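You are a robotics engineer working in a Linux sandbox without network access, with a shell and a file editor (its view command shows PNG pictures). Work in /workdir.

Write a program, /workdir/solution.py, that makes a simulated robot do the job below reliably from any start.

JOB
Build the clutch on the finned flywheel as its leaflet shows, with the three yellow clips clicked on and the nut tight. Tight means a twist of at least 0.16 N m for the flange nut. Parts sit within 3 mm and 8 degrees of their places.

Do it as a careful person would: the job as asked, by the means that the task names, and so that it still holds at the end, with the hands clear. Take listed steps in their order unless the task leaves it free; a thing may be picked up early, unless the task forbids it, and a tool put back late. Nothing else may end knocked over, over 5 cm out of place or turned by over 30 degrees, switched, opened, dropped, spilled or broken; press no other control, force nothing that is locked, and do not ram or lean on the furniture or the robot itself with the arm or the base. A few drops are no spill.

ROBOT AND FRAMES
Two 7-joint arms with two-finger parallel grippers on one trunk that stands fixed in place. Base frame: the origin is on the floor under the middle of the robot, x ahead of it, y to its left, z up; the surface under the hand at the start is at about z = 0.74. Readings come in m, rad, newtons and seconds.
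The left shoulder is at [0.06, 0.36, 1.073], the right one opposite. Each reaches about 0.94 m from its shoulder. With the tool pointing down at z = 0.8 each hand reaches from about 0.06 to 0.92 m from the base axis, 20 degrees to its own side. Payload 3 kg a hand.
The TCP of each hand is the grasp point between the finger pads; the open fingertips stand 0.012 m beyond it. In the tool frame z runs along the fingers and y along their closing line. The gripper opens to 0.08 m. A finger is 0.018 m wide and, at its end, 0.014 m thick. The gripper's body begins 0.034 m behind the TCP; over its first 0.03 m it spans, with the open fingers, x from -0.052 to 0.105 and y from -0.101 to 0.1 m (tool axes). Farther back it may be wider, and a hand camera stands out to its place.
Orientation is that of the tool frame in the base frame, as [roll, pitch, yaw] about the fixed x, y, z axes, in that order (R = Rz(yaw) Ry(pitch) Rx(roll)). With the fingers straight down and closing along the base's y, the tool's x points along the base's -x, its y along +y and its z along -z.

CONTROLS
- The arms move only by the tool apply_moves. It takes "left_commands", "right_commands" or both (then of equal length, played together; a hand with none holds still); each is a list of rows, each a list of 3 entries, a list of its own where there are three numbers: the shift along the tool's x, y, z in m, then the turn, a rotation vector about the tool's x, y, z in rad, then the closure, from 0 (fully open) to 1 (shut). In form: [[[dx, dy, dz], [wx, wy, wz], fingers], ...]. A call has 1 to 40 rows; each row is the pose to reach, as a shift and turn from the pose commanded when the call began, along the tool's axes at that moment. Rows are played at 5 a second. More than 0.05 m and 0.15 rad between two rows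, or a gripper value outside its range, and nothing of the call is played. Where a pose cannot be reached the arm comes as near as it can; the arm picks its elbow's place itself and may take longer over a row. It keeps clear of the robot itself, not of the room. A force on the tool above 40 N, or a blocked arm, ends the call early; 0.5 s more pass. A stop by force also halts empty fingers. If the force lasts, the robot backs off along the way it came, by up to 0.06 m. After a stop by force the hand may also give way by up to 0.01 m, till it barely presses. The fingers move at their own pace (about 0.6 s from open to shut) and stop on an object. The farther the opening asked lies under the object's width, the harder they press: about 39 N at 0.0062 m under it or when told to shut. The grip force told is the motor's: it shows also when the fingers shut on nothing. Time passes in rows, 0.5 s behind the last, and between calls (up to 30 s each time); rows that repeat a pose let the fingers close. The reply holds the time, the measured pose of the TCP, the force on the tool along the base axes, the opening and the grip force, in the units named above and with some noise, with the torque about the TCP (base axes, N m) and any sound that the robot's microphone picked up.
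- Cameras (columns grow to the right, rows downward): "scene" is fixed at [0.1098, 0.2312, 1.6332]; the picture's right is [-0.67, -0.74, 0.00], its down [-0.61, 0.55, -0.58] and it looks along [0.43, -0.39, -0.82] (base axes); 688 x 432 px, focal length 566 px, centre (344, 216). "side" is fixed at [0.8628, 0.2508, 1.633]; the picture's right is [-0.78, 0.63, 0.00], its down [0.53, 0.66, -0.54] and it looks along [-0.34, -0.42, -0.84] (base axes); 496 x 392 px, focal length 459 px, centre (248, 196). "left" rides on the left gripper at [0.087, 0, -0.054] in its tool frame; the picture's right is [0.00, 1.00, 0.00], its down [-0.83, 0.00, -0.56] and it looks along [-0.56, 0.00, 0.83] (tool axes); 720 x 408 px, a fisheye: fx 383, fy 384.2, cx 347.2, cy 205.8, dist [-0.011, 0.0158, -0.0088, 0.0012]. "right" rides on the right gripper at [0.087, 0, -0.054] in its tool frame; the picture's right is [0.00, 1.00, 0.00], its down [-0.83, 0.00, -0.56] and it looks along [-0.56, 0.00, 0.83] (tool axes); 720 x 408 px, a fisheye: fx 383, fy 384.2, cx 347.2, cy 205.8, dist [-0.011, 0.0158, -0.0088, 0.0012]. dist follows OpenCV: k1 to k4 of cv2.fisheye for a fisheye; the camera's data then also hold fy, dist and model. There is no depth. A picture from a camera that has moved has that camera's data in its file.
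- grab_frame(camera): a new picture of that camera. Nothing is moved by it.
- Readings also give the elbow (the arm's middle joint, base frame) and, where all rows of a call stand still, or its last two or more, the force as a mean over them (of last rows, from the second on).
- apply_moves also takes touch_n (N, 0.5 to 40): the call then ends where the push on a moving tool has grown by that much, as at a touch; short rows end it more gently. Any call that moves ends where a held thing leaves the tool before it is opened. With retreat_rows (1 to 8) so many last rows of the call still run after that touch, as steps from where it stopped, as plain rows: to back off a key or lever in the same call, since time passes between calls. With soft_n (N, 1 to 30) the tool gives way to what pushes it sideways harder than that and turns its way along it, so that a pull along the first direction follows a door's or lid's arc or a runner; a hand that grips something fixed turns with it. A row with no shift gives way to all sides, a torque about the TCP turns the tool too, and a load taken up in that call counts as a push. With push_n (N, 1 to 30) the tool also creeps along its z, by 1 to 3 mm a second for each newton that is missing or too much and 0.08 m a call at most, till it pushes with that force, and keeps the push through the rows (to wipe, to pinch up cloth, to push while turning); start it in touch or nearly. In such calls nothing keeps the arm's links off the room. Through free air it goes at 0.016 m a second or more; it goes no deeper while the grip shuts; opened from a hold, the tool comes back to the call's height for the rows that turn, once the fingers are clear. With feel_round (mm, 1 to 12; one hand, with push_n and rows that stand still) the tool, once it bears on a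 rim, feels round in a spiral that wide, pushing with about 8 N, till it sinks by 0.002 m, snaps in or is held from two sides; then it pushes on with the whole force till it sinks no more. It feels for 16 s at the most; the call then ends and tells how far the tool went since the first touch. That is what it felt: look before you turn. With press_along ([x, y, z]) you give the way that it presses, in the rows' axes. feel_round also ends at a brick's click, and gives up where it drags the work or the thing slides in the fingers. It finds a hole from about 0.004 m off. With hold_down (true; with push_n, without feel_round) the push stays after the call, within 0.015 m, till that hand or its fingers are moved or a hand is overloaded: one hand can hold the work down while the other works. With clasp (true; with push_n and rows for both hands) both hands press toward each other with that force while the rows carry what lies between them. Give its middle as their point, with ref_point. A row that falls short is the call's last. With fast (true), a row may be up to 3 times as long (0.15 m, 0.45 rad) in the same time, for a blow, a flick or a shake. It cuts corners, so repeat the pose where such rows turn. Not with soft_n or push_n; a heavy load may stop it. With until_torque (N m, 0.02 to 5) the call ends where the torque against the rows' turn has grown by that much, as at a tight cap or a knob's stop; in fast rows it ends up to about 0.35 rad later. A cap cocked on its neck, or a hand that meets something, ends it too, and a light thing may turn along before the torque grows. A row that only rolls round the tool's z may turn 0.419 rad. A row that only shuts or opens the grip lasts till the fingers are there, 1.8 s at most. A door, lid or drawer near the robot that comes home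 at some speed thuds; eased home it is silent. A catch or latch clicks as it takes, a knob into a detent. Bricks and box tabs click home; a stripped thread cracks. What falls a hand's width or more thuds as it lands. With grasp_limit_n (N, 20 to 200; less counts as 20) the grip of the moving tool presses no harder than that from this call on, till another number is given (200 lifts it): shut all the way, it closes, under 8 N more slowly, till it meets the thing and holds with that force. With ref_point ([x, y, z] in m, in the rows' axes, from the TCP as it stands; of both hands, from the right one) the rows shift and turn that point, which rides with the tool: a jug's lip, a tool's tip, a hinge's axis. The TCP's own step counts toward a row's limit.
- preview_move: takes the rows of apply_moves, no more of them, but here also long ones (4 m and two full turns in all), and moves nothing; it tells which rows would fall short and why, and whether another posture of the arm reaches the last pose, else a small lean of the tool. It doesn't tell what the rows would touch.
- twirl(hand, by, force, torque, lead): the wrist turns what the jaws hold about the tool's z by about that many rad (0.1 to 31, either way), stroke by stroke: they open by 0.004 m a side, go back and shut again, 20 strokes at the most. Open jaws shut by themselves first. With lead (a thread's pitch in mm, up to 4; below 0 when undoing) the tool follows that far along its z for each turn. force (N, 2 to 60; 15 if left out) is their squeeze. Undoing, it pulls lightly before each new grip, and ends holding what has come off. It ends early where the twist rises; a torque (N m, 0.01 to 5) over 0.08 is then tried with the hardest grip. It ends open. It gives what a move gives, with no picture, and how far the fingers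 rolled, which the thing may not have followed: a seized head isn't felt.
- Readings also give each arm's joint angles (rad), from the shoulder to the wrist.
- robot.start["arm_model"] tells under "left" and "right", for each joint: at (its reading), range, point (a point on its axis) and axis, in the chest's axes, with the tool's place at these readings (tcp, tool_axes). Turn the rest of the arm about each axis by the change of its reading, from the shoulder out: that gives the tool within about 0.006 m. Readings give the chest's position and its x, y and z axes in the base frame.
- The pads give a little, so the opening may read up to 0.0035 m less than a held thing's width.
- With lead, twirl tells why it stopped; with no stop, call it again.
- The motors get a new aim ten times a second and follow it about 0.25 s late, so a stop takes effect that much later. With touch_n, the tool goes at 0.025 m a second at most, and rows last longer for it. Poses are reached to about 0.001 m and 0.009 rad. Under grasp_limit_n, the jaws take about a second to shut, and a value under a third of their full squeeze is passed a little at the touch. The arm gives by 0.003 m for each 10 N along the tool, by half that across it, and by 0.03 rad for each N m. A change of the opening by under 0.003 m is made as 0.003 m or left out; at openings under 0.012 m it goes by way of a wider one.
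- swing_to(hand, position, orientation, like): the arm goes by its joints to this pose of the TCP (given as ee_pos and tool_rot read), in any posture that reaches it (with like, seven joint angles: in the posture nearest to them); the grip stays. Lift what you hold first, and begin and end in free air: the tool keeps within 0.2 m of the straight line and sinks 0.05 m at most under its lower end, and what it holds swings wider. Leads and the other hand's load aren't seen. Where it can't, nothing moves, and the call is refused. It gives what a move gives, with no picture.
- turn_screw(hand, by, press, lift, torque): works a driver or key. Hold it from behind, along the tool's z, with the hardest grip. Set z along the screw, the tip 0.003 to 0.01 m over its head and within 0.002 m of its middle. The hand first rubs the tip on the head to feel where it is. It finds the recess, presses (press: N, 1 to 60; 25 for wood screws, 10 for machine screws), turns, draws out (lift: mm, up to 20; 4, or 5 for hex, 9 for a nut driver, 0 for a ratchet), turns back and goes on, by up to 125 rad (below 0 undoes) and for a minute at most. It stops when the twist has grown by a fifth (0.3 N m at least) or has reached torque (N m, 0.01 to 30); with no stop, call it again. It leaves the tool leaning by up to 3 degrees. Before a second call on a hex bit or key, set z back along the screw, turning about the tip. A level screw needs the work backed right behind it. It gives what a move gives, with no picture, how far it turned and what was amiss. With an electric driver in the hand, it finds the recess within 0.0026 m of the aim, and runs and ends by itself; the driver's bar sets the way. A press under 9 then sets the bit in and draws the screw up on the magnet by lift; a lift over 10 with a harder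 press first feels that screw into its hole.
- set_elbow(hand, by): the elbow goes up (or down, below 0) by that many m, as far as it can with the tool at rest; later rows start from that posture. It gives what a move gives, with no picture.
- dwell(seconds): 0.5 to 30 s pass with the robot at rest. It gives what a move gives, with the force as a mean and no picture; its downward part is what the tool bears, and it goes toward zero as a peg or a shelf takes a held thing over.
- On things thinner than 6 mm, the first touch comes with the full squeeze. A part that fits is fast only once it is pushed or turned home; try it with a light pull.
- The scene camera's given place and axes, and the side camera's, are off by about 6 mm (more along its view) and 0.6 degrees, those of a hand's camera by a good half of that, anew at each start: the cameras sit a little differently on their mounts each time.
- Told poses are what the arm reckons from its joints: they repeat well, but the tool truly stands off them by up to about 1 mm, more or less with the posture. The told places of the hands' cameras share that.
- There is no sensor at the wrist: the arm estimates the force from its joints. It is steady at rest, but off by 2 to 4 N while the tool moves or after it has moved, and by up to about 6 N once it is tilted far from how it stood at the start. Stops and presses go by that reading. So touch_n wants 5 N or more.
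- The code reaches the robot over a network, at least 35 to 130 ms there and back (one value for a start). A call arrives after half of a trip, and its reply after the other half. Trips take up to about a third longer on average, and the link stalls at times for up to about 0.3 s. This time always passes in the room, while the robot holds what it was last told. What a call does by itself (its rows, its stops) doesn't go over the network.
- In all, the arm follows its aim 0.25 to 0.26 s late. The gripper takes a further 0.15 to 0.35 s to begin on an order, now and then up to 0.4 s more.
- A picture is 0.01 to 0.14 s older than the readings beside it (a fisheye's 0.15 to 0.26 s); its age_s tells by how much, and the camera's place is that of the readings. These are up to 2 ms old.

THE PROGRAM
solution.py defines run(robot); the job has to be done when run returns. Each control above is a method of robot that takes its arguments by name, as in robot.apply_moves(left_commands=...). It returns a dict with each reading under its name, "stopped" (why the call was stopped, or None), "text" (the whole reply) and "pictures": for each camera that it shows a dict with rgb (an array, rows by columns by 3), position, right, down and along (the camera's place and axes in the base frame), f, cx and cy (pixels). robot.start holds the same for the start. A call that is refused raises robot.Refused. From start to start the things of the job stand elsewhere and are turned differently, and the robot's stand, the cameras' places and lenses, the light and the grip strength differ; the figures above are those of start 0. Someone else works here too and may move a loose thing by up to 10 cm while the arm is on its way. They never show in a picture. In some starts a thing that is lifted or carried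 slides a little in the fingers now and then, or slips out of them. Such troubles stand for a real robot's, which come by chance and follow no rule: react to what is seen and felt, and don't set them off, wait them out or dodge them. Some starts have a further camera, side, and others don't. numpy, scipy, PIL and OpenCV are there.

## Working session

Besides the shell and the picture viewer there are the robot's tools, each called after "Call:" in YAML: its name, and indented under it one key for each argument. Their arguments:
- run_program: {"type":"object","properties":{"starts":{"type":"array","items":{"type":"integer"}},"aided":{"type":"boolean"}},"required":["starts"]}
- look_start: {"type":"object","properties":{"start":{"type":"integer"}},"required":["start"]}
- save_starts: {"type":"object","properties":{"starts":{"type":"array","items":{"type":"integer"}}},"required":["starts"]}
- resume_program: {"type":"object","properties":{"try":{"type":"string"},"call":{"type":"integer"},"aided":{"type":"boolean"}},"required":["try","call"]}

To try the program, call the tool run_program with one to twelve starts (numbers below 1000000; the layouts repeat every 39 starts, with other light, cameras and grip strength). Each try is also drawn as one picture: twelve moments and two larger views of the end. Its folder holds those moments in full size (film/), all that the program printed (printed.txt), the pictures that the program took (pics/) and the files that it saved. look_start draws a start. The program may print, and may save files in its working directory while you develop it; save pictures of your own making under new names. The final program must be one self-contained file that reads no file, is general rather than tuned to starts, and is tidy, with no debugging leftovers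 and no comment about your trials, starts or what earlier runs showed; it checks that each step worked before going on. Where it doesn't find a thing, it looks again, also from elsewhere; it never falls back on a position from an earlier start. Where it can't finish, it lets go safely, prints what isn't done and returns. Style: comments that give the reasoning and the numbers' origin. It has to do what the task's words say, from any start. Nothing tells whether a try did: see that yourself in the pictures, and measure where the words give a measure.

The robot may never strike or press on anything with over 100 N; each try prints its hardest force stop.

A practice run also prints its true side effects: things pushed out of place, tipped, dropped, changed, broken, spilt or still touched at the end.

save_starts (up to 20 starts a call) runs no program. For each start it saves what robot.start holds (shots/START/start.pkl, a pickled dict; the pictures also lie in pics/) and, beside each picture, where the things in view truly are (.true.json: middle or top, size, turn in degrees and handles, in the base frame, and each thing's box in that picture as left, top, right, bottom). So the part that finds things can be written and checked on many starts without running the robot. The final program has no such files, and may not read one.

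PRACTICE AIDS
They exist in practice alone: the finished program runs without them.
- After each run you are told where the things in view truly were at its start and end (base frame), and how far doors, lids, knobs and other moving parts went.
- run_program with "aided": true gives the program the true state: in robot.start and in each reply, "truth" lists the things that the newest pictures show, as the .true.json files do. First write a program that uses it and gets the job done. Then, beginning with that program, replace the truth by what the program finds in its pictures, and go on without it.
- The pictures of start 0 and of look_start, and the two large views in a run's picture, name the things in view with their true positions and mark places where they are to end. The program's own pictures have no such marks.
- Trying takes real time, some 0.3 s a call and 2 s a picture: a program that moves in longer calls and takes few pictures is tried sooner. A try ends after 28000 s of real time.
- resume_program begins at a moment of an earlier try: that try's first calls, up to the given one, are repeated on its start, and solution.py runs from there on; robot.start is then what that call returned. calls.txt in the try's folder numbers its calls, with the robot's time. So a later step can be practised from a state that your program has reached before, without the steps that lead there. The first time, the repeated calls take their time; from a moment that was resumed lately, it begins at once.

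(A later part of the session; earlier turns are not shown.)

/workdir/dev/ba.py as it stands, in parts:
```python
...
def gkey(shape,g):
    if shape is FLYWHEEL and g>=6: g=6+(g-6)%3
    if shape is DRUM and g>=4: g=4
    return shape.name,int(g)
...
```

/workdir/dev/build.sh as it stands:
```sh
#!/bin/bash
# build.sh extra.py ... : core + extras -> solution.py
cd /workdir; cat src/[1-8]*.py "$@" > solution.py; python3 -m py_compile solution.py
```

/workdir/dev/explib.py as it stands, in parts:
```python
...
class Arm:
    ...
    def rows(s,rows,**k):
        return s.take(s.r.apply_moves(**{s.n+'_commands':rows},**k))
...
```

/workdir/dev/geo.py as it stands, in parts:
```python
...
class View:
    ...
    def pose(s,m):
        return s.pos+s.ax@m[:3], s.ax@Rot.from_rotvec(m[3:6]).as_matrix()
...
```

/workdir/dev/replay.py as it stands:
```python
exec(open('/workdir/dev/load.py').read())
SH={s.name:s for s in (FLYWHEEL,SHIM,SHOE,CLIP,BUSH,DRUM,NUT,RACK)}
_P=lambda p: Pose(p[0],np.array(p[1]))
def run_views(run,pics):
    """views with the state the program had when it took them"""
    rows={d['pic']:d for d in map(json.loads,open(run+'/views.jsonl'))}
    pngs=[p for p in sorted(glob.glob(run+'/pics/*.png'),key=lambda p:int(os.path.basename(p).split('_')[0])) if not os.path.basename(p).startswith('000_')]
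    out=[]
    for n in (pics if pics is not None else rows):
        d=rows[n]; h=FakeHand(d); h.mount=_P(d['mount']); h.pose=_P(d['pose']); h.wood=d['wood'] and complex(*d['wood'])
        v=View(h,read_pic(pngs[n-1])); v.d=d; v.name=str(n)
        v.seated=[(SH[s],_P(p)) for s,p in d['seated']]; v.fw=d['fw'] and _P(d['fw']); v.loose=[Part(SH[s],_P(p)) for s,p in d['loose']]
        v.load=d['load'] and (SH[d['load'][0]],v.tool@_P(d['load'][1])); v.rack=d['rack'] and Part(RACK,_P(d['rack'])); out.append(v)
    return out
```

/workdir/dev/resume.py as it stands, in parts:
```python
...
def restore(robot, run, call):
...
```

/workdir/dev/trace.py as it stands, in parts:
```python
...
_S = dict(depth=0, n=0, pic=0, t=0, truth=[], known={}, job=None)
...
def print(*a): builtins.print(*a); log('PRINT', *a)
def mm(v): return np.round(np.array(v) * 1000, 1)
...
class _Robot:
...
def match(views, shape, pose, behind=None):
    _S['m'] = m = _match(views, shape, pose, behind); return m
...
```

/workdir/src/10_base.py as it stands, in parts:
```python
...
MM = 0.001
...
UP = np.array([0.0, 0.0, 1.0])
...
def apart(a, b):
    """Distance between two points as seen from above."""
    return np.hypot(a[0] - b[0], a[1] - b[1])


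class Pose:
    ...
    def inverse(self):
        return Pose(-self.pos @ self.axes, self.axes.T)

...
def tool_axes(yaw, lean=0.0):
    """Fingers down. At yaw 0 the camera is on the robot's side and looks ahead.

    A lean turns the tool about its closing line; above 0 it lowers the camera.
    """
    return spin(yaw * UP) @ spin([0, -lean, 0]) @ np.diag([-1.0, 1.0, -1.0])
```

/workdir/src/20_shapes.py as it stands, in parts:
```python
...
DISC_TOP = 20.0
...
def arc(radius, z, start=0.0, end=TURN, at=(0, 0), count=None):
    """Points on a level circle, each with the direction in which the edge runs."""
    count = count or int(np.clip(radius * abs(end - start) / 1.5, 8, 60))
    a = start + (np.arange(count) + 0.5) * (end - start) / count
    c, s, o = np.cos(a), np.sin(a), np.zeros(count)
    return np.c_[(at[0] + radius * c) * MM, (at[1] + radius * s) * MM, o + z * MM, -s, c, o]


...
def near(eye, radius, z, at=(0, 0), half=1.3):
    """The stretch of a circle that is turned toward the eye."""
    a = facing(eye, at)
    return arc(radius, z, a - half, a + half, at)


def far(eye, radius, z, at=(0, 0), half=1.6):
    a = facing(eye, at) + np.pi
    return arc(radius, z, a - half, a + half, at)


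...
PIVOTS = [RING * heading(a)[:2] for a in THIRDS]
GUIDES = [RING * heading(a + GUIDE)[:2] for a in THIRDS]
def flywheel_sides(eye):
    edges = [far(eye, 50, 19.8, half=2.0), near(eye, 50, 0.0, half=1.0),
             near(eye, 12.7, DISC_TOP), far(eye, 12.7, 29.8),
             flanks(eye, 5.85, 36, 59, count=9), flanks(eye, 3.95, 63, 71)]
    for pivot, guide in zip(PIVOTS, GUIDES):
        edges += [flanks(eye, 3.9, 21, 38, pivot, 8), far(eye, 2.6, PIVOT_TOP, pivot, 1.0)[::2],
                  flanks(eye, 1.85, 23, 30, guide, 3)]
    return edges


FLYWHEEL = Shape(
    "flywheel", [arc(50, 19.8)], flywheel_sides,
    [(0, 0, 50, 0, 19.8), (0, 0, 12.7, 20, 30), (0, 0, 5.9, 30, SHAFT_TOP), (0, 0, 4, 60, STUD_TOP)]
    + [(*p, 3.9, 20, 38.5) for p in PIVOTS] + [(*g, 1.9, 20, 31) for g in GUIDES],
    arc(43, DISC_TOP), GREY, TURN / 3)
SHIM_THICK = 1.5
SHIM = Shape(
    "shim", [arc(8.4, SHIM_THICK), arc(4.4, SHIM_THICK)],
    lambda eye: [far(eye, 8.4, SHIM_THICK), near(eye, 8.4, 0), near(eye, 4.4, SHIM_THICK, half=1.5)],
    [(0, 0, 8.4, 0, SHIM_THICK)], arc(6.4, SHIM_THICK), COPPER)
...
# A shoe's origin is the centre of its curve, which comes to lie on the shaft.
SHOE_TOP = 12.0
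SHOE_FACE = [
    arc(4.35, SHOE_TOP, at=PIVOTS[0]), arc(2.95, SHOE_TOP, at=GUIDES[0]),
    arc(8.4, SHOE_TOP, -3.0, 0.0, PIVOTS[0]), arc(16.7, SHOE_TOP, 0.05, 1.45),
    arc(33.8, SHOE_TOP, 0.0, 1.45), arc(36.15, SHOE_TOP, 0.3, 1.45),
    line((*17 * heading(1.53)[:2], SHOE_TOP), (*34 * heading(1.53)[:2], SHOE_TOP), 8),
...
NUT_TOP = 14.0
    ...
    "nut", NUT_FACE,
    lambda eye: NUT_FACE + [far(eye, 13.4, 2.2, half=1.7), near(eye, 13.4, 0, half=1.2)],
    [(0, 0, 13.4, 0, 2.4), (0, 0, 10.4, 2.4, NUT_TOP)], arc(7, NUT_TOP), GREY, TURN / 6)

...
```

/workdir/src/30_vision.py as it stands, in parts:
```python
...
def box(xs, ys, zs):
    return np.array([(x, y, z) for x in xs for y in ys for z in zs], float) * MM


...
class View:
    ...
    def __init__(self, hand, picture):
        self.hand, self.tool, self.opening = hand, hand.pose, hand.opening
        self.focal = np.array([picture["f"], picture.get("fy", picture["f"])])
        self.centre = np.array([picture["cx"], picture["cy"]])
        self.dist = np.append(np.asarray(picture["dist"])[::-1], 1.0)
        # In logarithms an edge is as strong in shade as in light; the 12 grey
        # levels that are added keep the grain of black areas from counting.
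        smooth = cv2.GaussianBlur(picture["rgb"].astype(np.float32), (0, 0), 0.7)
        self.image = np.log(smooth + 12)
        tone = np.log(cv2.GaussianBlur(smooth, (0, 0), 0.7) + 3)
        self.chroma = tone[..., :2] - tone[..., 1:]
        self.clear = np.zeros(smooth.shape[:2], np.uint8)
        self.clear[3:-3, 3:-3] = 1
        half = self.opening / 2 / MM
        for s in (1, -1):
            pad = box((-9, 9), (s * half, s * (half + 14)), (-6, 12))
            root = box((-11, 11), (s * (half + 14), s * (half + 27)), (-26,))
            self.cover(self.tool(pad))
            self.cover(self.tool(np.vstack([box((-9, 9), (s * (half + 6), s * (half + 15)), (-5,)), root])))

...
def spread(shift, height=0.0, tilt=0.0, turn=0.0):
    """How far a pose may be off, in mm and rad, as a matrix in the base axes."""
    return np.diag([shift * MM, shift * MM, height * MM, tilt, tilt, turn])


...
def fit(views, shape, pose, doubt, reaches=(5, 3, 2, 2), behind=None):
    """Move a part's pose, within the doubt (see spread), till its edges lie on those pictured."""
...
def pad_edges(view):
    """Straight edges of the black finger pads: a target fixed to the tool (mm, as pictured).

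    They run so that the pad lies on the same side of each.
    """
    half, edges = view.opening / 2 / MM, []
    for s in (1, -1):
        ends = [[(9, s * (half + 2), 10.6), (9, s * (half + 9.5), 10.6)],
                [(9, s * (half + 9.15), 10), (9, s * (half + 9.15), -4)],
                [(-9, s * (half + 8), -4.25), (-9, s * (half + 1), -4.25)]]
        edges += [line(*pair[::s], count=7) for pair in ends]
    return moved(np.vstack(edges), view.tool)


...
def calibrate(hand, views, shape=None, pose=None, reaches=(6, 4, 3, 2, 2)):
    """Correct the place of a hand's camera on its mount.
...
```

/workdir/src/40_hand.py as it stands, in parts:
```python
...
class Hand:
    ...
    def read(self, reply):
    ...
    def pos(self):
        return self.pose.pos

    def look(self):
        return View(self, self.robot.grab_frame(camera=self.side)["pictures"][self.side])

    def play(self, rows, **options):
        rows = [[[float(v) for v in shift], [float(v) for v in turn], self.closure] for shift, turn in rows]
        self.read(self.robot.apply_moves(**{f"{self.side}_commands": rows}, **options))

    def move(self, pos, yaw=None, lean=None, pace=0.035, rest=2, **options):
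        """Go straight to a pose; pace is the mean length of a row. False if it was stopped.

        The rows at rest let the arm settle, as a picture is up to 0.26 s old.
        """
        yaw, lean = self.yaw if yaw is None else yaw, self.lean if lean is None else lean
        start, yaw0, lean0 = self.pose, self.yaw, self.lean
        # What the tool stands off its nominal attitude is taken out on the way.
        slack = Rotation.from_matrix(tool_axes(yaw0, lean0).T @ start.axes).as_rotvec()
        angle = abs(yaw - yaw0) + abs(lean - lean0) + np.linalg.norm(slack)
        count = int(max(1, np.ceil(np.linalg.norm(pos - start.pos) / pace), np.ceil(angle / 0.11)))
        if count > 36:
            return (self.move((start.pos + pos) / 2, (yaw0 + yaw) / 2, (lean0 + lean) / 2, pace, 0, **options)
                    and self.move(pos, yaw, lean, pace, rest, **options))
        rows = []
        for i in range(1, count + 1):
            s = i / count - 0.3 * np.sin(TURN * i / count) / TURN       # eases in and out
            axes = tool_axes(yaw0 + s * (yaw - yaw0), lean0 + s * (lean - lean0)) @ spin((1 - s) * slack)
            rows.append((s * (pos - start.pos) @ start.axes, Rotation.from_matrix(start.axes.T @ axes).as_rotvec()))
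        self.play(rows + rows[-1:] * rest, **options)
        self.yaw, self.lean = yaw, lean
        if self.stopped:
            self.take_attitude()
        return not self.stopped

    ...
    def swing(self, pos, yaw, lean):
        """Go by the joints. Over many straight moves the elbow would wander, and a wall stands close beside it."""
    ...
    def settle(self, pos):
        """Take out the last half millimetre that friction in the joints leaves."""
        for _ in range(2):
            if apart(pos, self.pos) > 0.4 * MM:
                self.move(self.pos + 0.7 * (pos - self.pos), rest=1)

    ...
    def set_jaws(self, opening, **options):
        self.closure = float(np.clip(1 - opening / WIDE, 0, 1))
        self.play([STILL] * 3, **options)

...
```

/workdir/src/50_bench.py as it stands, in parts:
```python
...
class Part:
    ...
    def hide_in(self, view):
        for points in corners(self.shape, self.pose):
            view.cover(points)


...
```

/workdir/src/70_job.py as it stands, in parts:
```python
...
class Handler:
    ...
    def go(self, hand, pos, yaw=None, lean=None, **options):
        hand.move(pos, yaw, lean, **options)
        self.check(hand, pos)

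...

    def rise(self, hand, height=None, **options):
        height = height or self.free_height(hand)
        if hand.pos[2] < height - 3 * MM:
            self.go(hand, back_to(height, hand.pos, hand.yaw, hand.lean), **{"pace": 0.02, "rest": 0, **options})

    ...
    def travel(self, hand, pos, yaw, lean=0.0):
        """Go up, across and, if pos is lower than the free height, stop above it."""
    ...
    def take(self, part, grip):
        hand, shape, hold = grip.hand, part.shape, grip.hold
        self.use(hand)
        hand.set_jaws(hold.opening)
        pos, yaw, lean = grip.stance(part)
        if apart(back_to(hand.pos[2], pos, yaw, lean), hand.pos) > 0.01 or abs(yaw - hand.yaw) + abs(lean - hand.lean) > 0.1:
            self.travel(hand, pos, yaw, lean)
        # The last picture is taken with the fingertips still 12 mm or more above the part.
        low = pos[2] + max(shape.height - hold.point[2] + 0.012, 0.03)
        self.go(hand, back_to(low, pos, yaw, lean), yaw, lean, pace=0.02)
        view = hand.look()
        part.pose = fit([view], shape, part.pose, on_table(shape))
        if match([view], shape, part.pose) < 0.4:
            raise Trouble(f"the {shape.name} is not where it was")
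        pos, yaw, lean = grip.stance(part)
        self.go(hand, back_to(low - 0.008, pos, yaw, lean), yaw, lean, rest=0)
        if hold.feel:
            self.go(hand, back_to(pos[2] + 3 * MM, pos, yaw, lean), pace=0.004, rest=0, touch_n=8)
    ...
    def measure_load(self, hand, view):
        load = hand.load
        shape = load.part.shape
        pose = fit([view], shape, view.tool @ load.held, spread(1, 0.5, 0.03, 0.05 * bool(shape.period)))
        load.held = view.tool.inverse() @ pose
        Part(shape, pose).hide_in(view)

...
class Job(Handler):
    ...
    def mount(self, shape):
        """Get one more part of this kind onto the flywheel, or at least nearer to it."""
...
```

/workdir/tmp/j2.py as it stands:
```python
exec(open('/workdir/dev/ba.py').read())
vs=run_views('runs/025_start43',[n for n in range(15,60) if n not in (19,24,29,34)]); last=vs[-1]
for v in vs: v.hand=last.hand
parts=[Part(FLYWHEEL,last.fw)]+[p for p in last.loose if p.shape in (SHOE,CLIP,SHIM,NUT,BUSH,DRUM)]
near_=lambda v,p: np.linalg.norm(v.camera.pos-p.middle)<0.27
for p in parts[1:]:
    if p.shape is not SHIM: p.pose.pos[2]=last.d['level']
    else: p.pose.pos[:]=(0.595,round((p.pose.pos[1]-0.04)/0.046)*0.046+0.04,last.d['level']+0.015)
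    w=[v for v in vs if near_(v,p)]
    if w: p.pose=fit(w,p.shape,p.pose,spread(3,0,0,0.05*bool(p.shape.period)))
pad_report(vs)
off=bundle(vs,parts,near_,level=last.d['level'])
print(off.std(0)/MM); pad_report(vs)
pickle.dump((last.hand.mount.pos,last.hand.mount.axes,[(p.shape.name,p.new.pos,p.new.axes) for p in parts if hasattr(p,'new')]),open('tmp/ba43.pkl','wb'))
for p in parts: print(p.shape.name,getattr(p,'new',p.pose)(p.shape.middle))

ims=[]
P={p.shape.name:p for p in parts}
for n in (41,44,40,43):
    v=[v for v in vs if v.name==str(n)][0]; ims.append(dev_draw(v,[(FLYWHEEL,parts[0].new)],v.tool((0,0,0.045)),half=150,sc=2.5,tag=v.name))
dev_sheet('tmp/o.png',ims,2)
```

View /workdir/tmp/o.png

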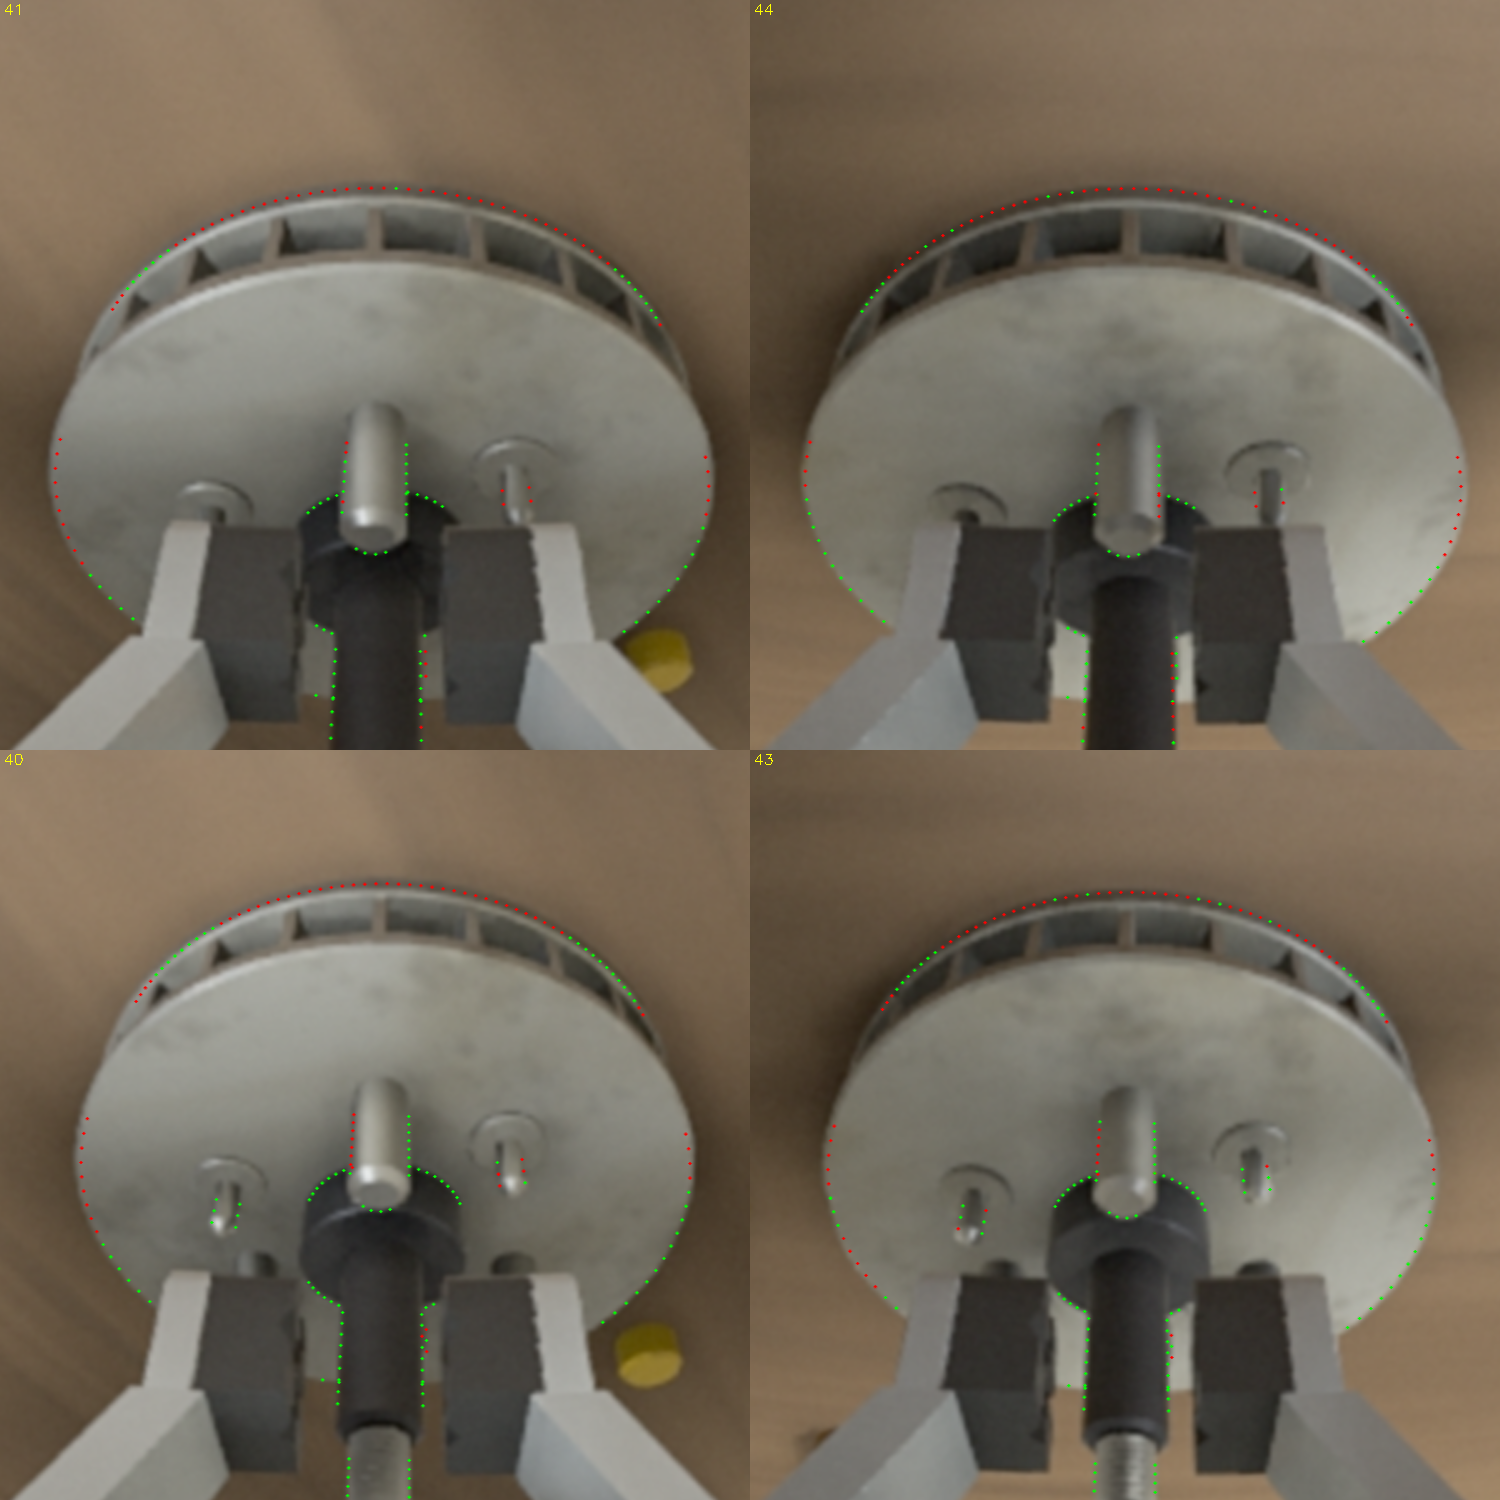

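```bash
cd /workdir; python3 - <<'E'
p='src/20_shapes.py'; s=open(p).read()
s=s.replace('''    edges = [far(eye, 50, 19.8, half=2.0), near(eye, 50, 0.0, half=1.0),
             near(eye, 12.7, DISC_TOP), far(eye, 12.7, 29.8),''','''    edges = [far(eye, 50.5, 19.6, half=2.0), near(eye, 50.3, 19.8, half=1.0), near(eye, 50.3, 2.0, half=0.8),
             near(eye, 12.8, DISC_TOP), far(eye, 12.85, 29.55),''')
s=s.replace("[(0, 0, 50, 0, 19.8),","[(0, 0, 50.3, 0, 19.6),")
s=s.replace("lambda eye: [far(eye, 8.4, SHIM_THICK), near(eye, 8.4, 0), near(eye, 4.4, SHIM_THICK, half=1.5)]","lambda eye: [far(eye, 8.4, SHIM_THICK, half=1.9), near(eye, 4.55, SHIM_THICK, half=1.7)]")
s=s.replace("[far(eye, 13.4, 2.2, half=1.7), near(eye, 13.4, 0, half=1.2)]","[arc(13.45, 2.6)]")
s=s.replace("(0, 0, 13.4, 0, 2.4), (0, 0, 10.4, 2.4, NUT_TOP)","(0, 0, 13.4, 0, 2.6), (0, 0, 10.4, 2.6, NUT_TOP)")
s=s.replace("SHOE_TOP = 12.0","SHOE_TOP = 11.8")
s=s.replace("arc(4.35, SHOE_TOP, at=PIVOTS[0]), arc(2.95, SHOE_TOP, at=GUIDES[0])","arc(4.3, SHOE_TOP, at=PIVOTS[0]), arc(2.85, SHOE_TOP, at=GUIDES[0])")
s=s.replace("arc(8.4, SHOE_TOP, -3.0, 0.0, PIVOTS[0]), arc(16.7,","arc(8.55, SHOE_TOP, -3.0, 0.0, PIVOTS[0]), arc(16.4,")
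s=s.replace("arc(33.8, SHOE_TOP, 0.0, 1.45), arc(36.15, SHOE_TOP, 0.3, 1.45)","arc(34.0, SHOE_TOP - 0.2, 0.0, 1.45), arc(36.3, SHOE_TOP - 0.3, 0.3, 1.45)")
open(p,'w').write(s)
p='dev/ba.py'; s=open(p).read()
s=s.replace("g>=6: g=6+(g-6)%3","g>=7: g=7+(g-7)%3")
open(p,'w').write(s)
E
python3 tmp/j2.py | cut -c1-150; sed -i 's/^        pose=fit(\[v\],SHIM.*/        v.hand.mount=M if "M" in globals() else v.hand.mount\n&/' tmp/h4.py; python3 tmp/h4.py
```

```text
pad edge offsets (z, y, z | z, y, z) mm [-0.0556  0.085  -0.0289 -0.1592 -0.0516  0.0513] [0.2312 0.0418 0.0242 0.0848 0.0594 0.082 ]
mount change [ 0.016   0.3072 -0.7642] [0.0014 0.0024 0.0015] sd [0.0555 0.0588 1.839 ] [0.0001 0.0002 0.0004] level -0.7187765965029902 edges 13362 m
vs told [ 3.2346  4.2912 -2.2418] [-0.0049  0.0006 -0.0006]
('bush', 0) dr -0.54 dz 0.16 (sd 0.17 0.48) n 23 inl 0.65
('bush', 2) dr 0.13 dz -0.00 (sd 0.06 0.70) n 70 inl 0.94
('bush', 3) dr -0.32 dz -0.00 (sd 0.08 0.70) n 50 inl 0.88
('bush', 4) dr -0.19 dz 0.06 (sd 0.13 0.22) n 105 inl 1.00
('clip', 0) dr 0.10 dz -0.28 (sd 0.07 0.21) n 183 inl 0.97
('clip', 1) dr 0.02 dz 0.09 (sd 0.07 0.18) n 231 inl 0.97
('clip', 2) dr 0.07 dz 0.00 (sd 0.04 0.70) n 158 inl 0.95
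('flywheel', 0) dr -0.00 dz -0.03 (sd 0.04 0.16) n 887 inl 0.98
('flywheel', 1) dr 0.58 dz -0.91 (sd 0.03 0.15) n 1252 inl 0.88
('flywheel', 2) dr 0.67 dz 2.05 (sd 0.03 0.15) n 1179 inl 0.96
('flywheel', 3) dr 0.00 dz 0.02 (sd 0.05 0.16) n 348 inl 0.96
('flywheel', 4) dr 0.01 dz -0.06 (sd 0.06 0.17) n 243 inl 0.98
('flywheel', 5) dr 0.04 dz -0.00 (sd 0.02 0.70) n 296 inl 0.88
('flywheel', 6) dr 0.02 dz 0.00 (sd 0.03 0.70) n 116 inl 0.91
('flywheel', 7) dr 0.05 dz -0.00 (sd 0.02 0.70) n 675 inl 0.79
('flywheel', 8) dr 0.01 dz -0.17 (sd 0.09 0.18) n 148 inl 0.80
('flywheel', 9) dr 0.08 dz -0.00 (sd 0.03 0.70) n 262 inl 0.76
('nut', 0) dr -0.08 dz -0.05 (sd 0.05 0.16) n 173 inl 0.99
('nut', 1) dr -0.05 dz -0.04 (sd 0.07 0.17) n 93 inl 1.00
('nut', 2) dr 0.10 dz -0.09 (sd 0.04 0.16) n 310 inl 1.00
('shim', 0) dr -0.02 dz -0.14 (sd 0.02 0.15) n 927 inl 0.98
('shim', 1) dr 0.02 dz -0.09 (sd 0.03 0.16) n 432 inl 0.96
('shoe', 0) dr -0.02 dz -0.08 (sd 0.02 0.15) n 735 inl 1.00
('shoe', 1) dr -0.02 dz -0.04 (sd 0.03 0.15) n 388 inl 0.99
('shoe', 2) dr 0.01 dz -0.15 (sd 0.02 0.15) n 714 inl 0.97
('shoe', 3) dr -0.03 dz -0.16 (sd 0.03 0.15) n 559 inl 0.99
('shoe', 4) dr -0.01 dz -0.09 (sd 0.02 0.15) n 1201 inl 0.99
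('shoe', 5) dr 0.04 dz -0.13 (sd 0.03 0.15) n 989 inl 0.98
('shoe', 6) dr -0.15 dz -0.11 (sd 0.04 0.15) n 293 inl 1.00
('shoe', 7) dr 0.08 dz 0.20 (sd 0.03 0.15) n 449 inl 1.00
[0.1114 0.192  0.1796]
pad edge offsets (z, y, z | z, y, z) mm [-0.4441  0.2374 -0.4788 -0.5849 -0.0116 -0.4158] [0.2348 0.0363 0.025  0.1133 0.0506 0.0403]
flywheel [ 0.6282 -0.1304  0.7393]
drum [ 0.6117 -0.4308  0.7393]
bush [ 0.7474 -0.2034  0.7393]
shoe [ 0.5089 -0.0673  0.7393]
shoe [0.524  0.1096 0.7393]
shoe [0.6694 0.034  0.7393]
nut [ 0.4903 -0.3002  0.7393]
clip [ 0.6478 -0.2159  0.7393]
clip [ 0.6998 -0.3013  0.7393]
clip [ 0.629  -0.3351  0.7393]
shim [0.5948 0.0398 0.7543]
shim [0.5949 0.0858 0.7543]
shim [ 0.5948 -0.0062  0.7543]
runs/022_start40 7 level 0.7400702461950378 mount [-2.1839 -1.1077  3.86  ]
 est-true fw(h,s,z), shim, diff, yaw [ 0.3  -0.28 -0.14 -0.79 -0.24 -0.26  1.08 -0.05  0.13 -0.4 ] 
 [0.12 0.07 0.03 0.38 0.27 0.34 0.34 0.28 0.33 0.11]
runs/022_start46 17 level 0.7395066333605033 mount [ 0.7156  3.8013 -2.4872]
 est-true fw(h,s,z), shim, diff, yaw [-0.13 -0.43 -0.5  -1.17 -0.35 -1.09  1.04 -0.08  0.59  0.53] 
 [0.89 0.65 0.13 1.95 0.64 0.56 2.3  0.42 0.61 0.61]
```

```bash
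cd /workdir; python3 - <<'E'
p='src/20_shapes.py'; s=open(p).read()
s=s.replace("near(eye, 50.3, 19.8, half=1.0), near(eye, 50.3, 2.0, half=0.8)","near(eye, 50.9, 18.9, half=1.0), near(eye, 51, 4.0, half=0.8)")
s=s.replace("[(0, 0, 50.3, 0, 19.6),","[(0, 0, 50.8, 0, 19.0),")
open(p,'w').write(s)
E
python3 tmp/j2.py | grep -E "flywheel|mount"| cut -c1-150; cat > tmp/j5.py <<'E'
exec(open('/workdir/dev/replay.py').read())
for run,cal,seq in (('runs/022_start40',[15,16,17,18],[19,20,21,22,23,24,25]),):
    vs=run_views(run,cal+seq); h=vs[0].hand
    for v in vs: v.hand=h
    fw=calibrate(h,vs[:4],FLYWHEEL,vs[3].fw); L=fw.pos[2]
    print('fw',fw.pos,'mount',(h.mount.pos-h.told_mount.pos)/MM,match(vs[:4],FLYWHEEL,fw))
    for v in vs[4:6]:
        p=fit([v],SHIM,Pose((0.595,-0.006,L+0.015)),spread(3)); print('shim',p.pos*1000,match([v],SHIM,p))
    grip=Pose((0.596,-0.0061,0.7648),tool_axes(np.pi)); held=grip.inverse()@p; print('held',held.pos*1000)
    for v in vs[6:]:
        q=fit([v],SHIM,v.tool@held,spread(1,0.01,0.0)); r=fit([v],SHIM,v.tool@held,spread(1,2,0.1)); print(v.name,v.tool.inverse()(q.pos)*1000,match([v],SHIM,q),'free',v.tool.inverse()(r.pos)*1000,r.tilt,v.opening,end=' ')
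        Part(SHIM,q).hide_in(v); f=fit([v],FLYWHEEL,fw,spread(2,0,0,0.03)); print('fw',(f.pos-fw.pos)@v.tool.axes/MM,match([v],FLYWHEEL,f))
E
python3 tmp/j5.py
```

```text
mount change [ 0.0196  0.3049 -0.8168] [0.0014 0.0024 0.0014] sd [0.0555 0.0588 1.839 ] [0.0001 0.0002 0.0004] level -0.7198845375259166 edges 13384 m
('flywheel', 0) dr 0.00 dz 0.01 (sd 0.04 0.16) n 887 inl 0.98
('flywheel', 1) dr -0.02 dz 0.05 (sd 0.03 0.15) n 1252 inl 0.88
('flywheel', 2) dr -0.02 dz 0.12 (sd 0.03 0.15) n 1200 inl 0.96
('flywheel', 3) dr 0.01 dz 0.07 (sd 0.05 0.16) n 348 inl 0.96
('flywheel', 4) dr 0.01 dz -0.01 (sd 0.06 0.17) n 243 inl 0.98
('flywheel', 5) dr 0.04 dz -0.00 (sd 0.02 0.70) n 296 inl 0.88
('flywheel', 6) dr 0.02 dz -0.00 (sd 0.03 0.70) n 116 inl 0.92
('flywheel', 7) dr 0.05 dz 0.00 (sd 0.02 0.70) n 675 inl 0.79
('flywheel', 8) dr 0.02 dz -0.13 (sd 0.09 0.18) n 148 inl 0.80
('flywheel', 9) dr 0.08 dz -0.00 (sd 0.03 0.70) n 262 inl 0.77
flywheel [ 0.6282 -0.1304  0.7393]
fw [ 0.6539 -0.1052  0.7388] mount [-2.4961 -1.1072  3.2412] 0.8187650360866079
shim [595.0968  -5.655  753.8143] 1.0
shim [594.9544  -5.5682 753.8143] 0.967741935483871
held [-1.0456 -0.5318 10.9857]
21 [-1.0307 -0.2613 10.9862] 0.95 free [-1.0481 -0.2608 10.9882] 0.0204198822604138 0.0158 fw [-0.3912  0.0625  0.0001] 0.8924050632911392
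22 [-0.2898 -0.1571 10.9838] 0.9473684210526315 free [-0.9663 -0.1386 11.4438] 0.012031451269605037 0.0149 fw [ 0.0609 -0.0562  0.0003] 0.8950819672131147
23 [-0.416  -0.1687 10.9878] 0.9473684210526315 free [-1.0148 -0.1388 11.4057] 0.020712270218968792 0.0149 fw [-0.0959 -0.0391 -0.0003] 0.946524064171123
24 [-0.3736 -0.1369 10.9778] 0.9473684210526315 free [-1.0341 -0.1409 11.4485] 0.013448000632198757 0.0149 fw [-0.3011 -0.161   0.0036] 0.9119170984455959
25 [-0.3948 -0.2138 10.9884] 0.8947368421052632 free [-1.0286 -0.1325 11.4315] 0.020659711267323872 0.0149 fw [-0.0402 -0.0181 -0.0001] 0.8917525773195877
```

```bash
cd /workdir; python3 - <<'E'
import re
p='src/30_vision.py'; s=open(p).read()
s=s.replace('''        ends = [[(9, s * (half + 2), 10.6), (9, s * (half + 9.5), 10.6)],
                [(9, s * (half + 9.15), 10), (9, s * (half + 9.15), -4)],
                [(-9, s * (half + 8), -4.25), (-9, s * (half + 1), -4.25)]]''','''        ends = [[(9, s * (half + 2), 9.4), (9, s * (half + 9.5), 9.4)],
                [(9, s * (half + 9.15), 9), (9, s * (half + 9.15), -5)],
                [(-9, s * (half + 8), -5.45), (-9, s * (half + 1), -5.45)]]''')
s=s.replace("pad = box((-9, 9), (s * half, s * (half + 14)), (-6, 12))","pad = box((-9, 9), (s * half, s * (half + 14)), (-7, 11))")
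s=s.replace("root = box((-11, 11), (s * (half + 14), s * (half + 27)), (-26,))","root = box((-11, 11), (s * (half + 14), s * (half + 27)), (-27,))")
s=s.replace("(s * (half + 6), s * (half + 15)), (-5,))","(s * (half + 6), s * (half + 15)), (-6,))")
open(p,'w').write(s)
p='src/40_hand.py'; s=open(p).read()
s=s.replace('''    def look(self):
''','''    def look(self):
        """A picture is up to 0.26 s old, so the arm first rests for longer than that."""
        self.read(self.robot.dwell(seconds=0.5))
''')
s=s.replace('''pace=0.035, rest=2, **options):
        """Go straight to a pose; pace is the mean length of a row. False if it was stopped.

        The rows at rest let the arm settle, as a picture is up to 0.26 s old.
        """''','''pace=0.02, **options):
        """Go straight to a pose; pace is the mean length of a row. False if it was stopped."""''')
s=s.replace("(lean0 + lean) / 2, pace, 0, **options)","(lean0 + lean) / 2, pace, **options)").replace("self.move(pos, yaw, lean, pace, rest, **options)","self.move(pos, yaw, lean, pace, **options)")
s=s.replace("self.play(rows + rows[-1:] * rest, **options)","self.play(rows, **options)").replace(", rest=1)",")")
open(p,'w').write(s)
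p='src/70_job.py'; s=open(p).read()
s=s.replace(', **{"pace": 0.02, "rest": 0, **options})',')').replace("def rise(self, hand, height=None, **options):","def rise(self, hand, height=None):")
s=re.sub(r", rest=\d","",s).replace(", pace=0.02)",")")
s=s.replace("spread(1, 0.5, 0.03, 0.05 * bool(shape.period)))","spread(1, 1, 0.03, 0.05 * bool(shape.period)))")
open(p,'w').write(s)
p='dev/trace.py'; s=open(p).read()
s=s.replace("            else:\n                side =","            elif k != 'dwell':\n                side =")
open(p,'w').write(s)
E
grep -n "rest" src/[4-7]*.py | grep -v find_rest
cat > tmp/e3.py <<'E'

def run(robot):
    robot=_Robot(robot); job=restore(robot,'022_start40',87); A=job.hands[1]; b=job.bench; b.level=0.74
    A.mount=Pose(A.mount.pos+[-0.0003,0,-0.0018],A.mount.axes)
    def where():
        A.look(); T=[t for t in _S['truth'] if 'shim' in t['name']]; t=min(T,key=lambda t:apart(t['centre'],(0.55,-0.1))); return np.array(t['centre'])
    for i,(push,limit) in enumerate([(0,20),(6,200),(6,20)]*3):
        A.set_jaws(0.024,grasp_limit_n=200); job.travel(A,np.array([0.53,-0.1,0.84]),0.0); c=where()
        if c[2]>0.745: print('gone',c); return
        job.go(A,np.array([c[0],c[1],0.84])); job.go(A,np.array([c[0],c[1],0.756]),pace=0.015)
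        A.move(np.array([c[0],c[1],0.748]),pace=0.0006,touch_n=5); z0=A.pos[2]; f0=A.force[2]
        if push: A.play([((0,0,0.0003*push),(0,0,0))]*2)
        z1=A.pos[2]; f1=A.force[2]
        A.set_jaws(0.0,grasp_limit_n=limit); o=[A.opening]; z2=A.pos[2]; sq=A.squeeze
        A.move(A.pos+0.085*UP); o.append(A.opening)
        for yaw,d in ((2.0,0.0),(0.0,-0.05),(0.5,0.0)):
            if A.opening<0.005: break
            A.swing(np.array([0.53+d,-0.1,0.84]),yaw,0.0); o.append(A.opening)
        if A.opening>0.005:
            A.move(np.array([0.53,-0.1,0.757])); o.append(A.opening); A.move(np.array([0.53,-0.1,0.7535]),pace=0.002)
        print(push,limit,'z',mm([z0-0.74,z1-0.74,z2-0.74]),'F',f0,f1,'sq',sq,'o',mm(o))
        A.set_jaws(0.024,grasp_limit_n=200); job.rise(A)
E
dev/build.sh dev/trace.py dev/resume.py tmp/e3.py
```

```text
src/40_hand.py:40:        """A picture is up to 0.26 s old, so the arm first rests for longer than that."""
src/40_hand.py:134:        """The yaw, give or take whole turns, that lies nearest to that."""
src/50_bench.py:100:        """How far along the rack a point lies from the middle of the nearest rib, in mm."""
src/50_bench.py:124:        nearest = sorted(views, key=lambda view: apart(view.tool.pos, poses[0].pos))[:3]
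src/50_bench.py:125:        self.flywheel = Part(whole, turn_to_match(nearest, whole, poses[0]))
src/60_plan.py:46:    # Between the ribs the jaws close across the rack, 1.5 mm clear of the nearest rib.
src/70_job.py:391:        # The fingertips stop 2 mm over the guide pins; the shim falls the rest of the way down its pivot.
```

Call:
resume_program:
  try: "022_start40"
  call: 87
  aided: true

```text
start 40: the program ran to its end; ended at 321 s after 142 calls; force stops 0; side effects: none; picture: runs/026_start40/film.png
truly, at the start (base frame, m): finned flywheel middle [0.654, -0.105, 0.776], turned -93.0 degrees; copper shim middle [0.595, 0.086, 0.756], turned -90.0 degrees; clutch shoe middle [0.747, 0.217, 0.746], turned 99.0 degrees; copper shim middle [0.595, 0.055, 0.747], turned -96.0 degrees; clutch shoe middle [0.511, 0.212, 0.746], turned -80.0 degrees; copper shim middle [0.595, -0.006, 0.756], turned -90.0 degrees; clutch shoe middle [0.659, 0.135, 0.746], turned 180.0 degrees; bronze bush middle [0.722, 0.05, 0.756], turned 17.0 degrees; clutch drum middle [0.472, -0.265, 0.76], turned -170.0 degrees; pivot clip middle [0.767, -0.072, 0.744], turned -21.0 degrees; pivot clip middle [0.598, -0.218, 0.744], turned -59.0 degrees; pivot clip middle [0.527, -0.176, 0.744], turned -166.0 degrees; flange nut middle [0.774, -0.212, 0.747], turned 44.0 degrees; valve cap middle [0.595, 0.281, 0.751], turned -90.0 degrees; valve cap middle [0.595, 0.353, 0.751], turned -90.0 degrees; inlet strainer middle [0.68, 0.32, 0.766], turned -90.0 degrees
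truly, at the end (base frame, m): finned flywheel middle [0.654, -0.105, 0.776], turned -93.0 degrees; copper shim middle [0.595, 0.086, 0.756], turned -90.0 degrees; clutch shoe middle [0.747, 0.217, 0.746], turned 99.0 degrees; copper shim middle [0.595, 0.055, 0.747], turned -96.0 degrees; clutch shoe middle [0.511, 0.212, 0.746], turned -80.0 degrees; copper shim middle [0.53, -0.1, 0.741], turned -55.0 degrees; clutch shoe middle [0.659, 0.135, 0.746], turned 180.0 degrees; bronze bush middle [0.722, 0.05, 0.756], turned 17.0 degrees; clutch drum middle [0.472, -0.265, 0.76], turned -170.0 degrees; pivot clip middle [0.767, -0.072, 0.744], turned -21.0 degrees; pivot clip middle [0.598, -0.218, 0.744], turned -59.0 degrees; pivot clip middle [0.527, -0.176, 0.744], turned -166.0 degrees; flange nut middle [0.774, -0.212, 0.747], turned 44.0 degrees; clutch leaflet middle [0.924, -0.12, 0.873], turned -90.0 degrees; valve cap middle [0.595, 0.281, 0.751], turned -90.0 degrees; valve cap middle [0.595, 0.353, 0.751], turned -90.0 degrees
0 20 z [12.6 12.6 12.7] F 0.2 0.2 sq 16.5 o [15.2  0. ]
6 200 z [12.6 12.5 12.5] F 1.4 5.9 sq 44.3 o [14.9 14.9 14.9 14.9 14.9 14.9]
6 20 z [12.4 12.4 12.4] F 2.1 7.2 sq 16.9 o [15.8 15.8 15.8 15.8 15.8 15.8]
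0 20 z [12.5 12.5 12.5] F 0.3 0.3 sq 17.1 o [15.2 15.2 15.2 15.2 15.2 15.2]
6 200 z [12.6 12.6 12.6] F 1.7 6.7 sq 44.2 o [14.9 14.9 14.9 14.9 14.9  0. ]
6 20 z [12.6 12.6 12.4] F 1.1 6.0 sq 17.2 o [16.2 16.2  8.6  0. ]
0 20 z [12.6 12.6 12.6] F 1.0 1.0 sq 16.5 o [16.2 16.2 16.2 16.2 16.2 16.2]
6 200 z [12.3 12.3 12.5] F 0.2 5.1 sq 43.9 o [14.9 14.9 14.9 14.9 14.9 14.9]
6 20 z [12.5 12.5 12.4] F 1.2 6.2 sq 16.8 o [15.8 15.8 15.8 15.8 15.8 15.8]
```

```bash
cd /workdir; cat > tmp/e4.py <<'E'

def run(robot):
    robot=_Robot(robot); job=restore(robot,'022_start40',87); A=job.hands[1]; b=job.bench; b.level=0.74
    A.mount=Pose(A.mount.pos+[-0.0003,0,-0.0018],A.mount.axes)
    def where(at):
        A.look(); T=[t for t in _S['truth'] if 'shim' in t['name']]; t=min(T,key=lambda t:apart(t['centre'],at)); return np.array(t['centre'])
    def held(z):
        v=A.look(); p=fit([v],SHIM,A.pose@Pose((0,0,z),np.diag([1.,-1,-1])),spread(1.5,2,0.1)); return '%s t%.2f o%.1f;'%(mm(A.pose.inverse()(p.pos)[[0,2]]),p.tilt,A.opening/MM)
    for i,(rib,limit) in enumerate([(1,200),(1,20),(1,200),(1,20),(1,200),(0,200),(0,20),(0,200)]):
        at=np.array([0.595,0.086,0.84]) if rib else np.array([0.55,-0.1,0.84]); y0=0.0
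        A.set_jaws(0.024,grasp_limit_n=200); job.travel(A,at,y0); c=where(at)
        if abs(c[2]-(0.756 if rib else 0.741))>0.002: print('gone',c); continue
        z=0.7645 if rib else 0.7525
        job.go(A,np.array([c[0],c[1],z+0.004]),pace=0.015); A.move(np.array([c[0],c[1],z-0.001*(not rib)]),pace=0.001)
        A.set_jaws(0.0,grasp_limit_n=limit); hz=z-c[2]+0.00075
        A.move(A.pos+0.015*UP); o=[held(hz)]; A.move(np.array([*c[:2],0.84]))
        for yaw,d in ((2.0,0.0),(0.0,-0.05),(2.0,0.0),(0.0,0.0)):
            if A.opening<0.005: break
            A.swing(at+[d,0,0],yaw,0.0); o.append(held(hz))
        if A.opening>0.005:
            A.move(np.array([*at[:2],z+0.005])); A.move(np.array([*at[:2],z+0.001]),pace=0.002)
        print(rib,limit,*o)
        A.set_jaws(0.024,grasp_limit_n=200); job.rise(A)
E
dev/build.sh dev/trace.py dev/resume.py tmp/e4.py
```

```text
(no output)
```

Call:
resume_program:
  try: "022_start40"
  call: 87
  aided: true

```text
start 40: the program ran to its end; ended at 289 s after 146 calls; force stops 0; side effects: none; picture: runs/027_start40/film.png
truly, at the start (base frame, m): finned flywheel middle [0.654, -0.105, 0.776], turned -93.0 degrees; copper shim middle [0.595, 0.086, 0.756], turned -90.0 degrees; clutch shoe middle [0.747, 0.217, 0.746], turned 99.0 degrees; copper shim middle [0.595, 0.055, 0.747], turned -96.0 degrees; clutch shoe middle [0.511, 0.212, 0.746], turned -80.0 degrees; copper shim middle [0.595, -0.006, 0.756], turned -90.0 degrees; clutch shoe middle [0.659, 0.135, 0.746], turned 180.0 degrees; bronze bush middle [0.722, 0.05, 0.756], turned 17.0 degrees; clutch drum middle [0.472, -0.265, 0.76], turned -170.0 degrees; pivot clip middle [0.767, -0.072, 0.744], turned -21.0 degrees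; pivot clip middle [0.598, -0.218, 0.744], turned -59.0 degrees; pivot clip middle [0.527, -0.176, 0.744], turned -166.0 degrees; flange nut middle [0.774, -0.212, 0.747], turned 44.0 degrees; valve cap middle [0.595, 0.281, 0.751], turned -90.0 degrees; valve cap middle [0.595, 0.353, 0.751], turned -90.0 degrees; inlet strainer middle [0.68, 0.32, 0.766], turned -90.0 degrees
truly, at the end (base frame, m): finned flywheel middle [0.654, -0.105, 0.776], turned -93.0 degrees; copper shim middle [0.486, 0.095, 0.748], turned 145.0 degrees; clutch shoe middle [0.747, 0.217, 0.746], turned 99.0 degrees; copper shim middle [0.595, 0.055, 0.747], turned -96.0 degrees; clutch shoe middle [0.511, 0.212, 0.746], turned -80.0 degrees; copper shim middle [0.55, -0.1, 0.741], turned -113.0 degrees; clutch shoe middle [0.659, 0.135, 0.746], turned 180.0 degrees; bronze bush middle [0.722, 0.05, 0.756], turned 17.0 degrees; clutch drum middle [0.472, -0.265, 0.76], turned -170.0 degrees; pivot clip middle [0.767, -0.072, 0.744], turned -21.0 degrees; pivot clip middle [0.598, -0.218, 0.744], turned -59.0 degrees; pivot clip middle [0.527, -0.176, 0.744], turned -166.0 degrees; flange nut middle [0.774, -0.212, 0.747], turned 44.0 degrees; clutch leaflet middle [0.924, -0.12, 0.873], turned -90.0 degrees; valve cap middle [0.595, 0.281, 0.751], turned -90.0 degrees; valve cap middle [0.595, 0.353, 0.751], turned -90.0 degrees
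1 200 [-0.6  9. ] t0.01 o15.8; [-0.3  8.7] t0.01 o15.8; [-0.4  8.9] t0.00 o15.8; [-0.3  8.7] t0.00 o15.8; [-0.3  8.8] t0.00 o15.8;
1 20 [-0.5  9.2] t0.01 o16.2; [-0.1  8.9] t0.00 o16.2; [-0.2  9.1] t0.01 o16.2; [-0.1  8.9] t0.00 o16.2; [0.  9.2] t0.00 o1.0;
1 200 [-0.5  8.4] t0.00 o15.2; [-0.4  8.3] t0.01 o15.2; [-0.5  8.4] t0.01 o14.9; [0.  9.2] t0.00 o0.0;
gone [0.595 0.055 0.747]
gone [0.595 0.055 0.747]
0 200 [-0.5 11.5] t0.01 o14.9; [-0.2 11.2] t0.00 o14.9; [-0.6 11.6] t0.01 o14.9; [ 0.  12.2] t0.00 o0.0;
0 20 [-0.7 11.5] t0.00 o16.2; [-0.3 11.2] t0.00 o16.2; [ 0.  12.2] t0.00 o0.0;
0 200 [-0.6 12.4] t0.21 o14.9; [-0.2 11. ] t0.01 o14.9; [-0.5 11.2] t0.01 o14.9; [-0.2 11. ] t0.01 o14.9; [-0.5 11.2] t0.01 o14.9;
```

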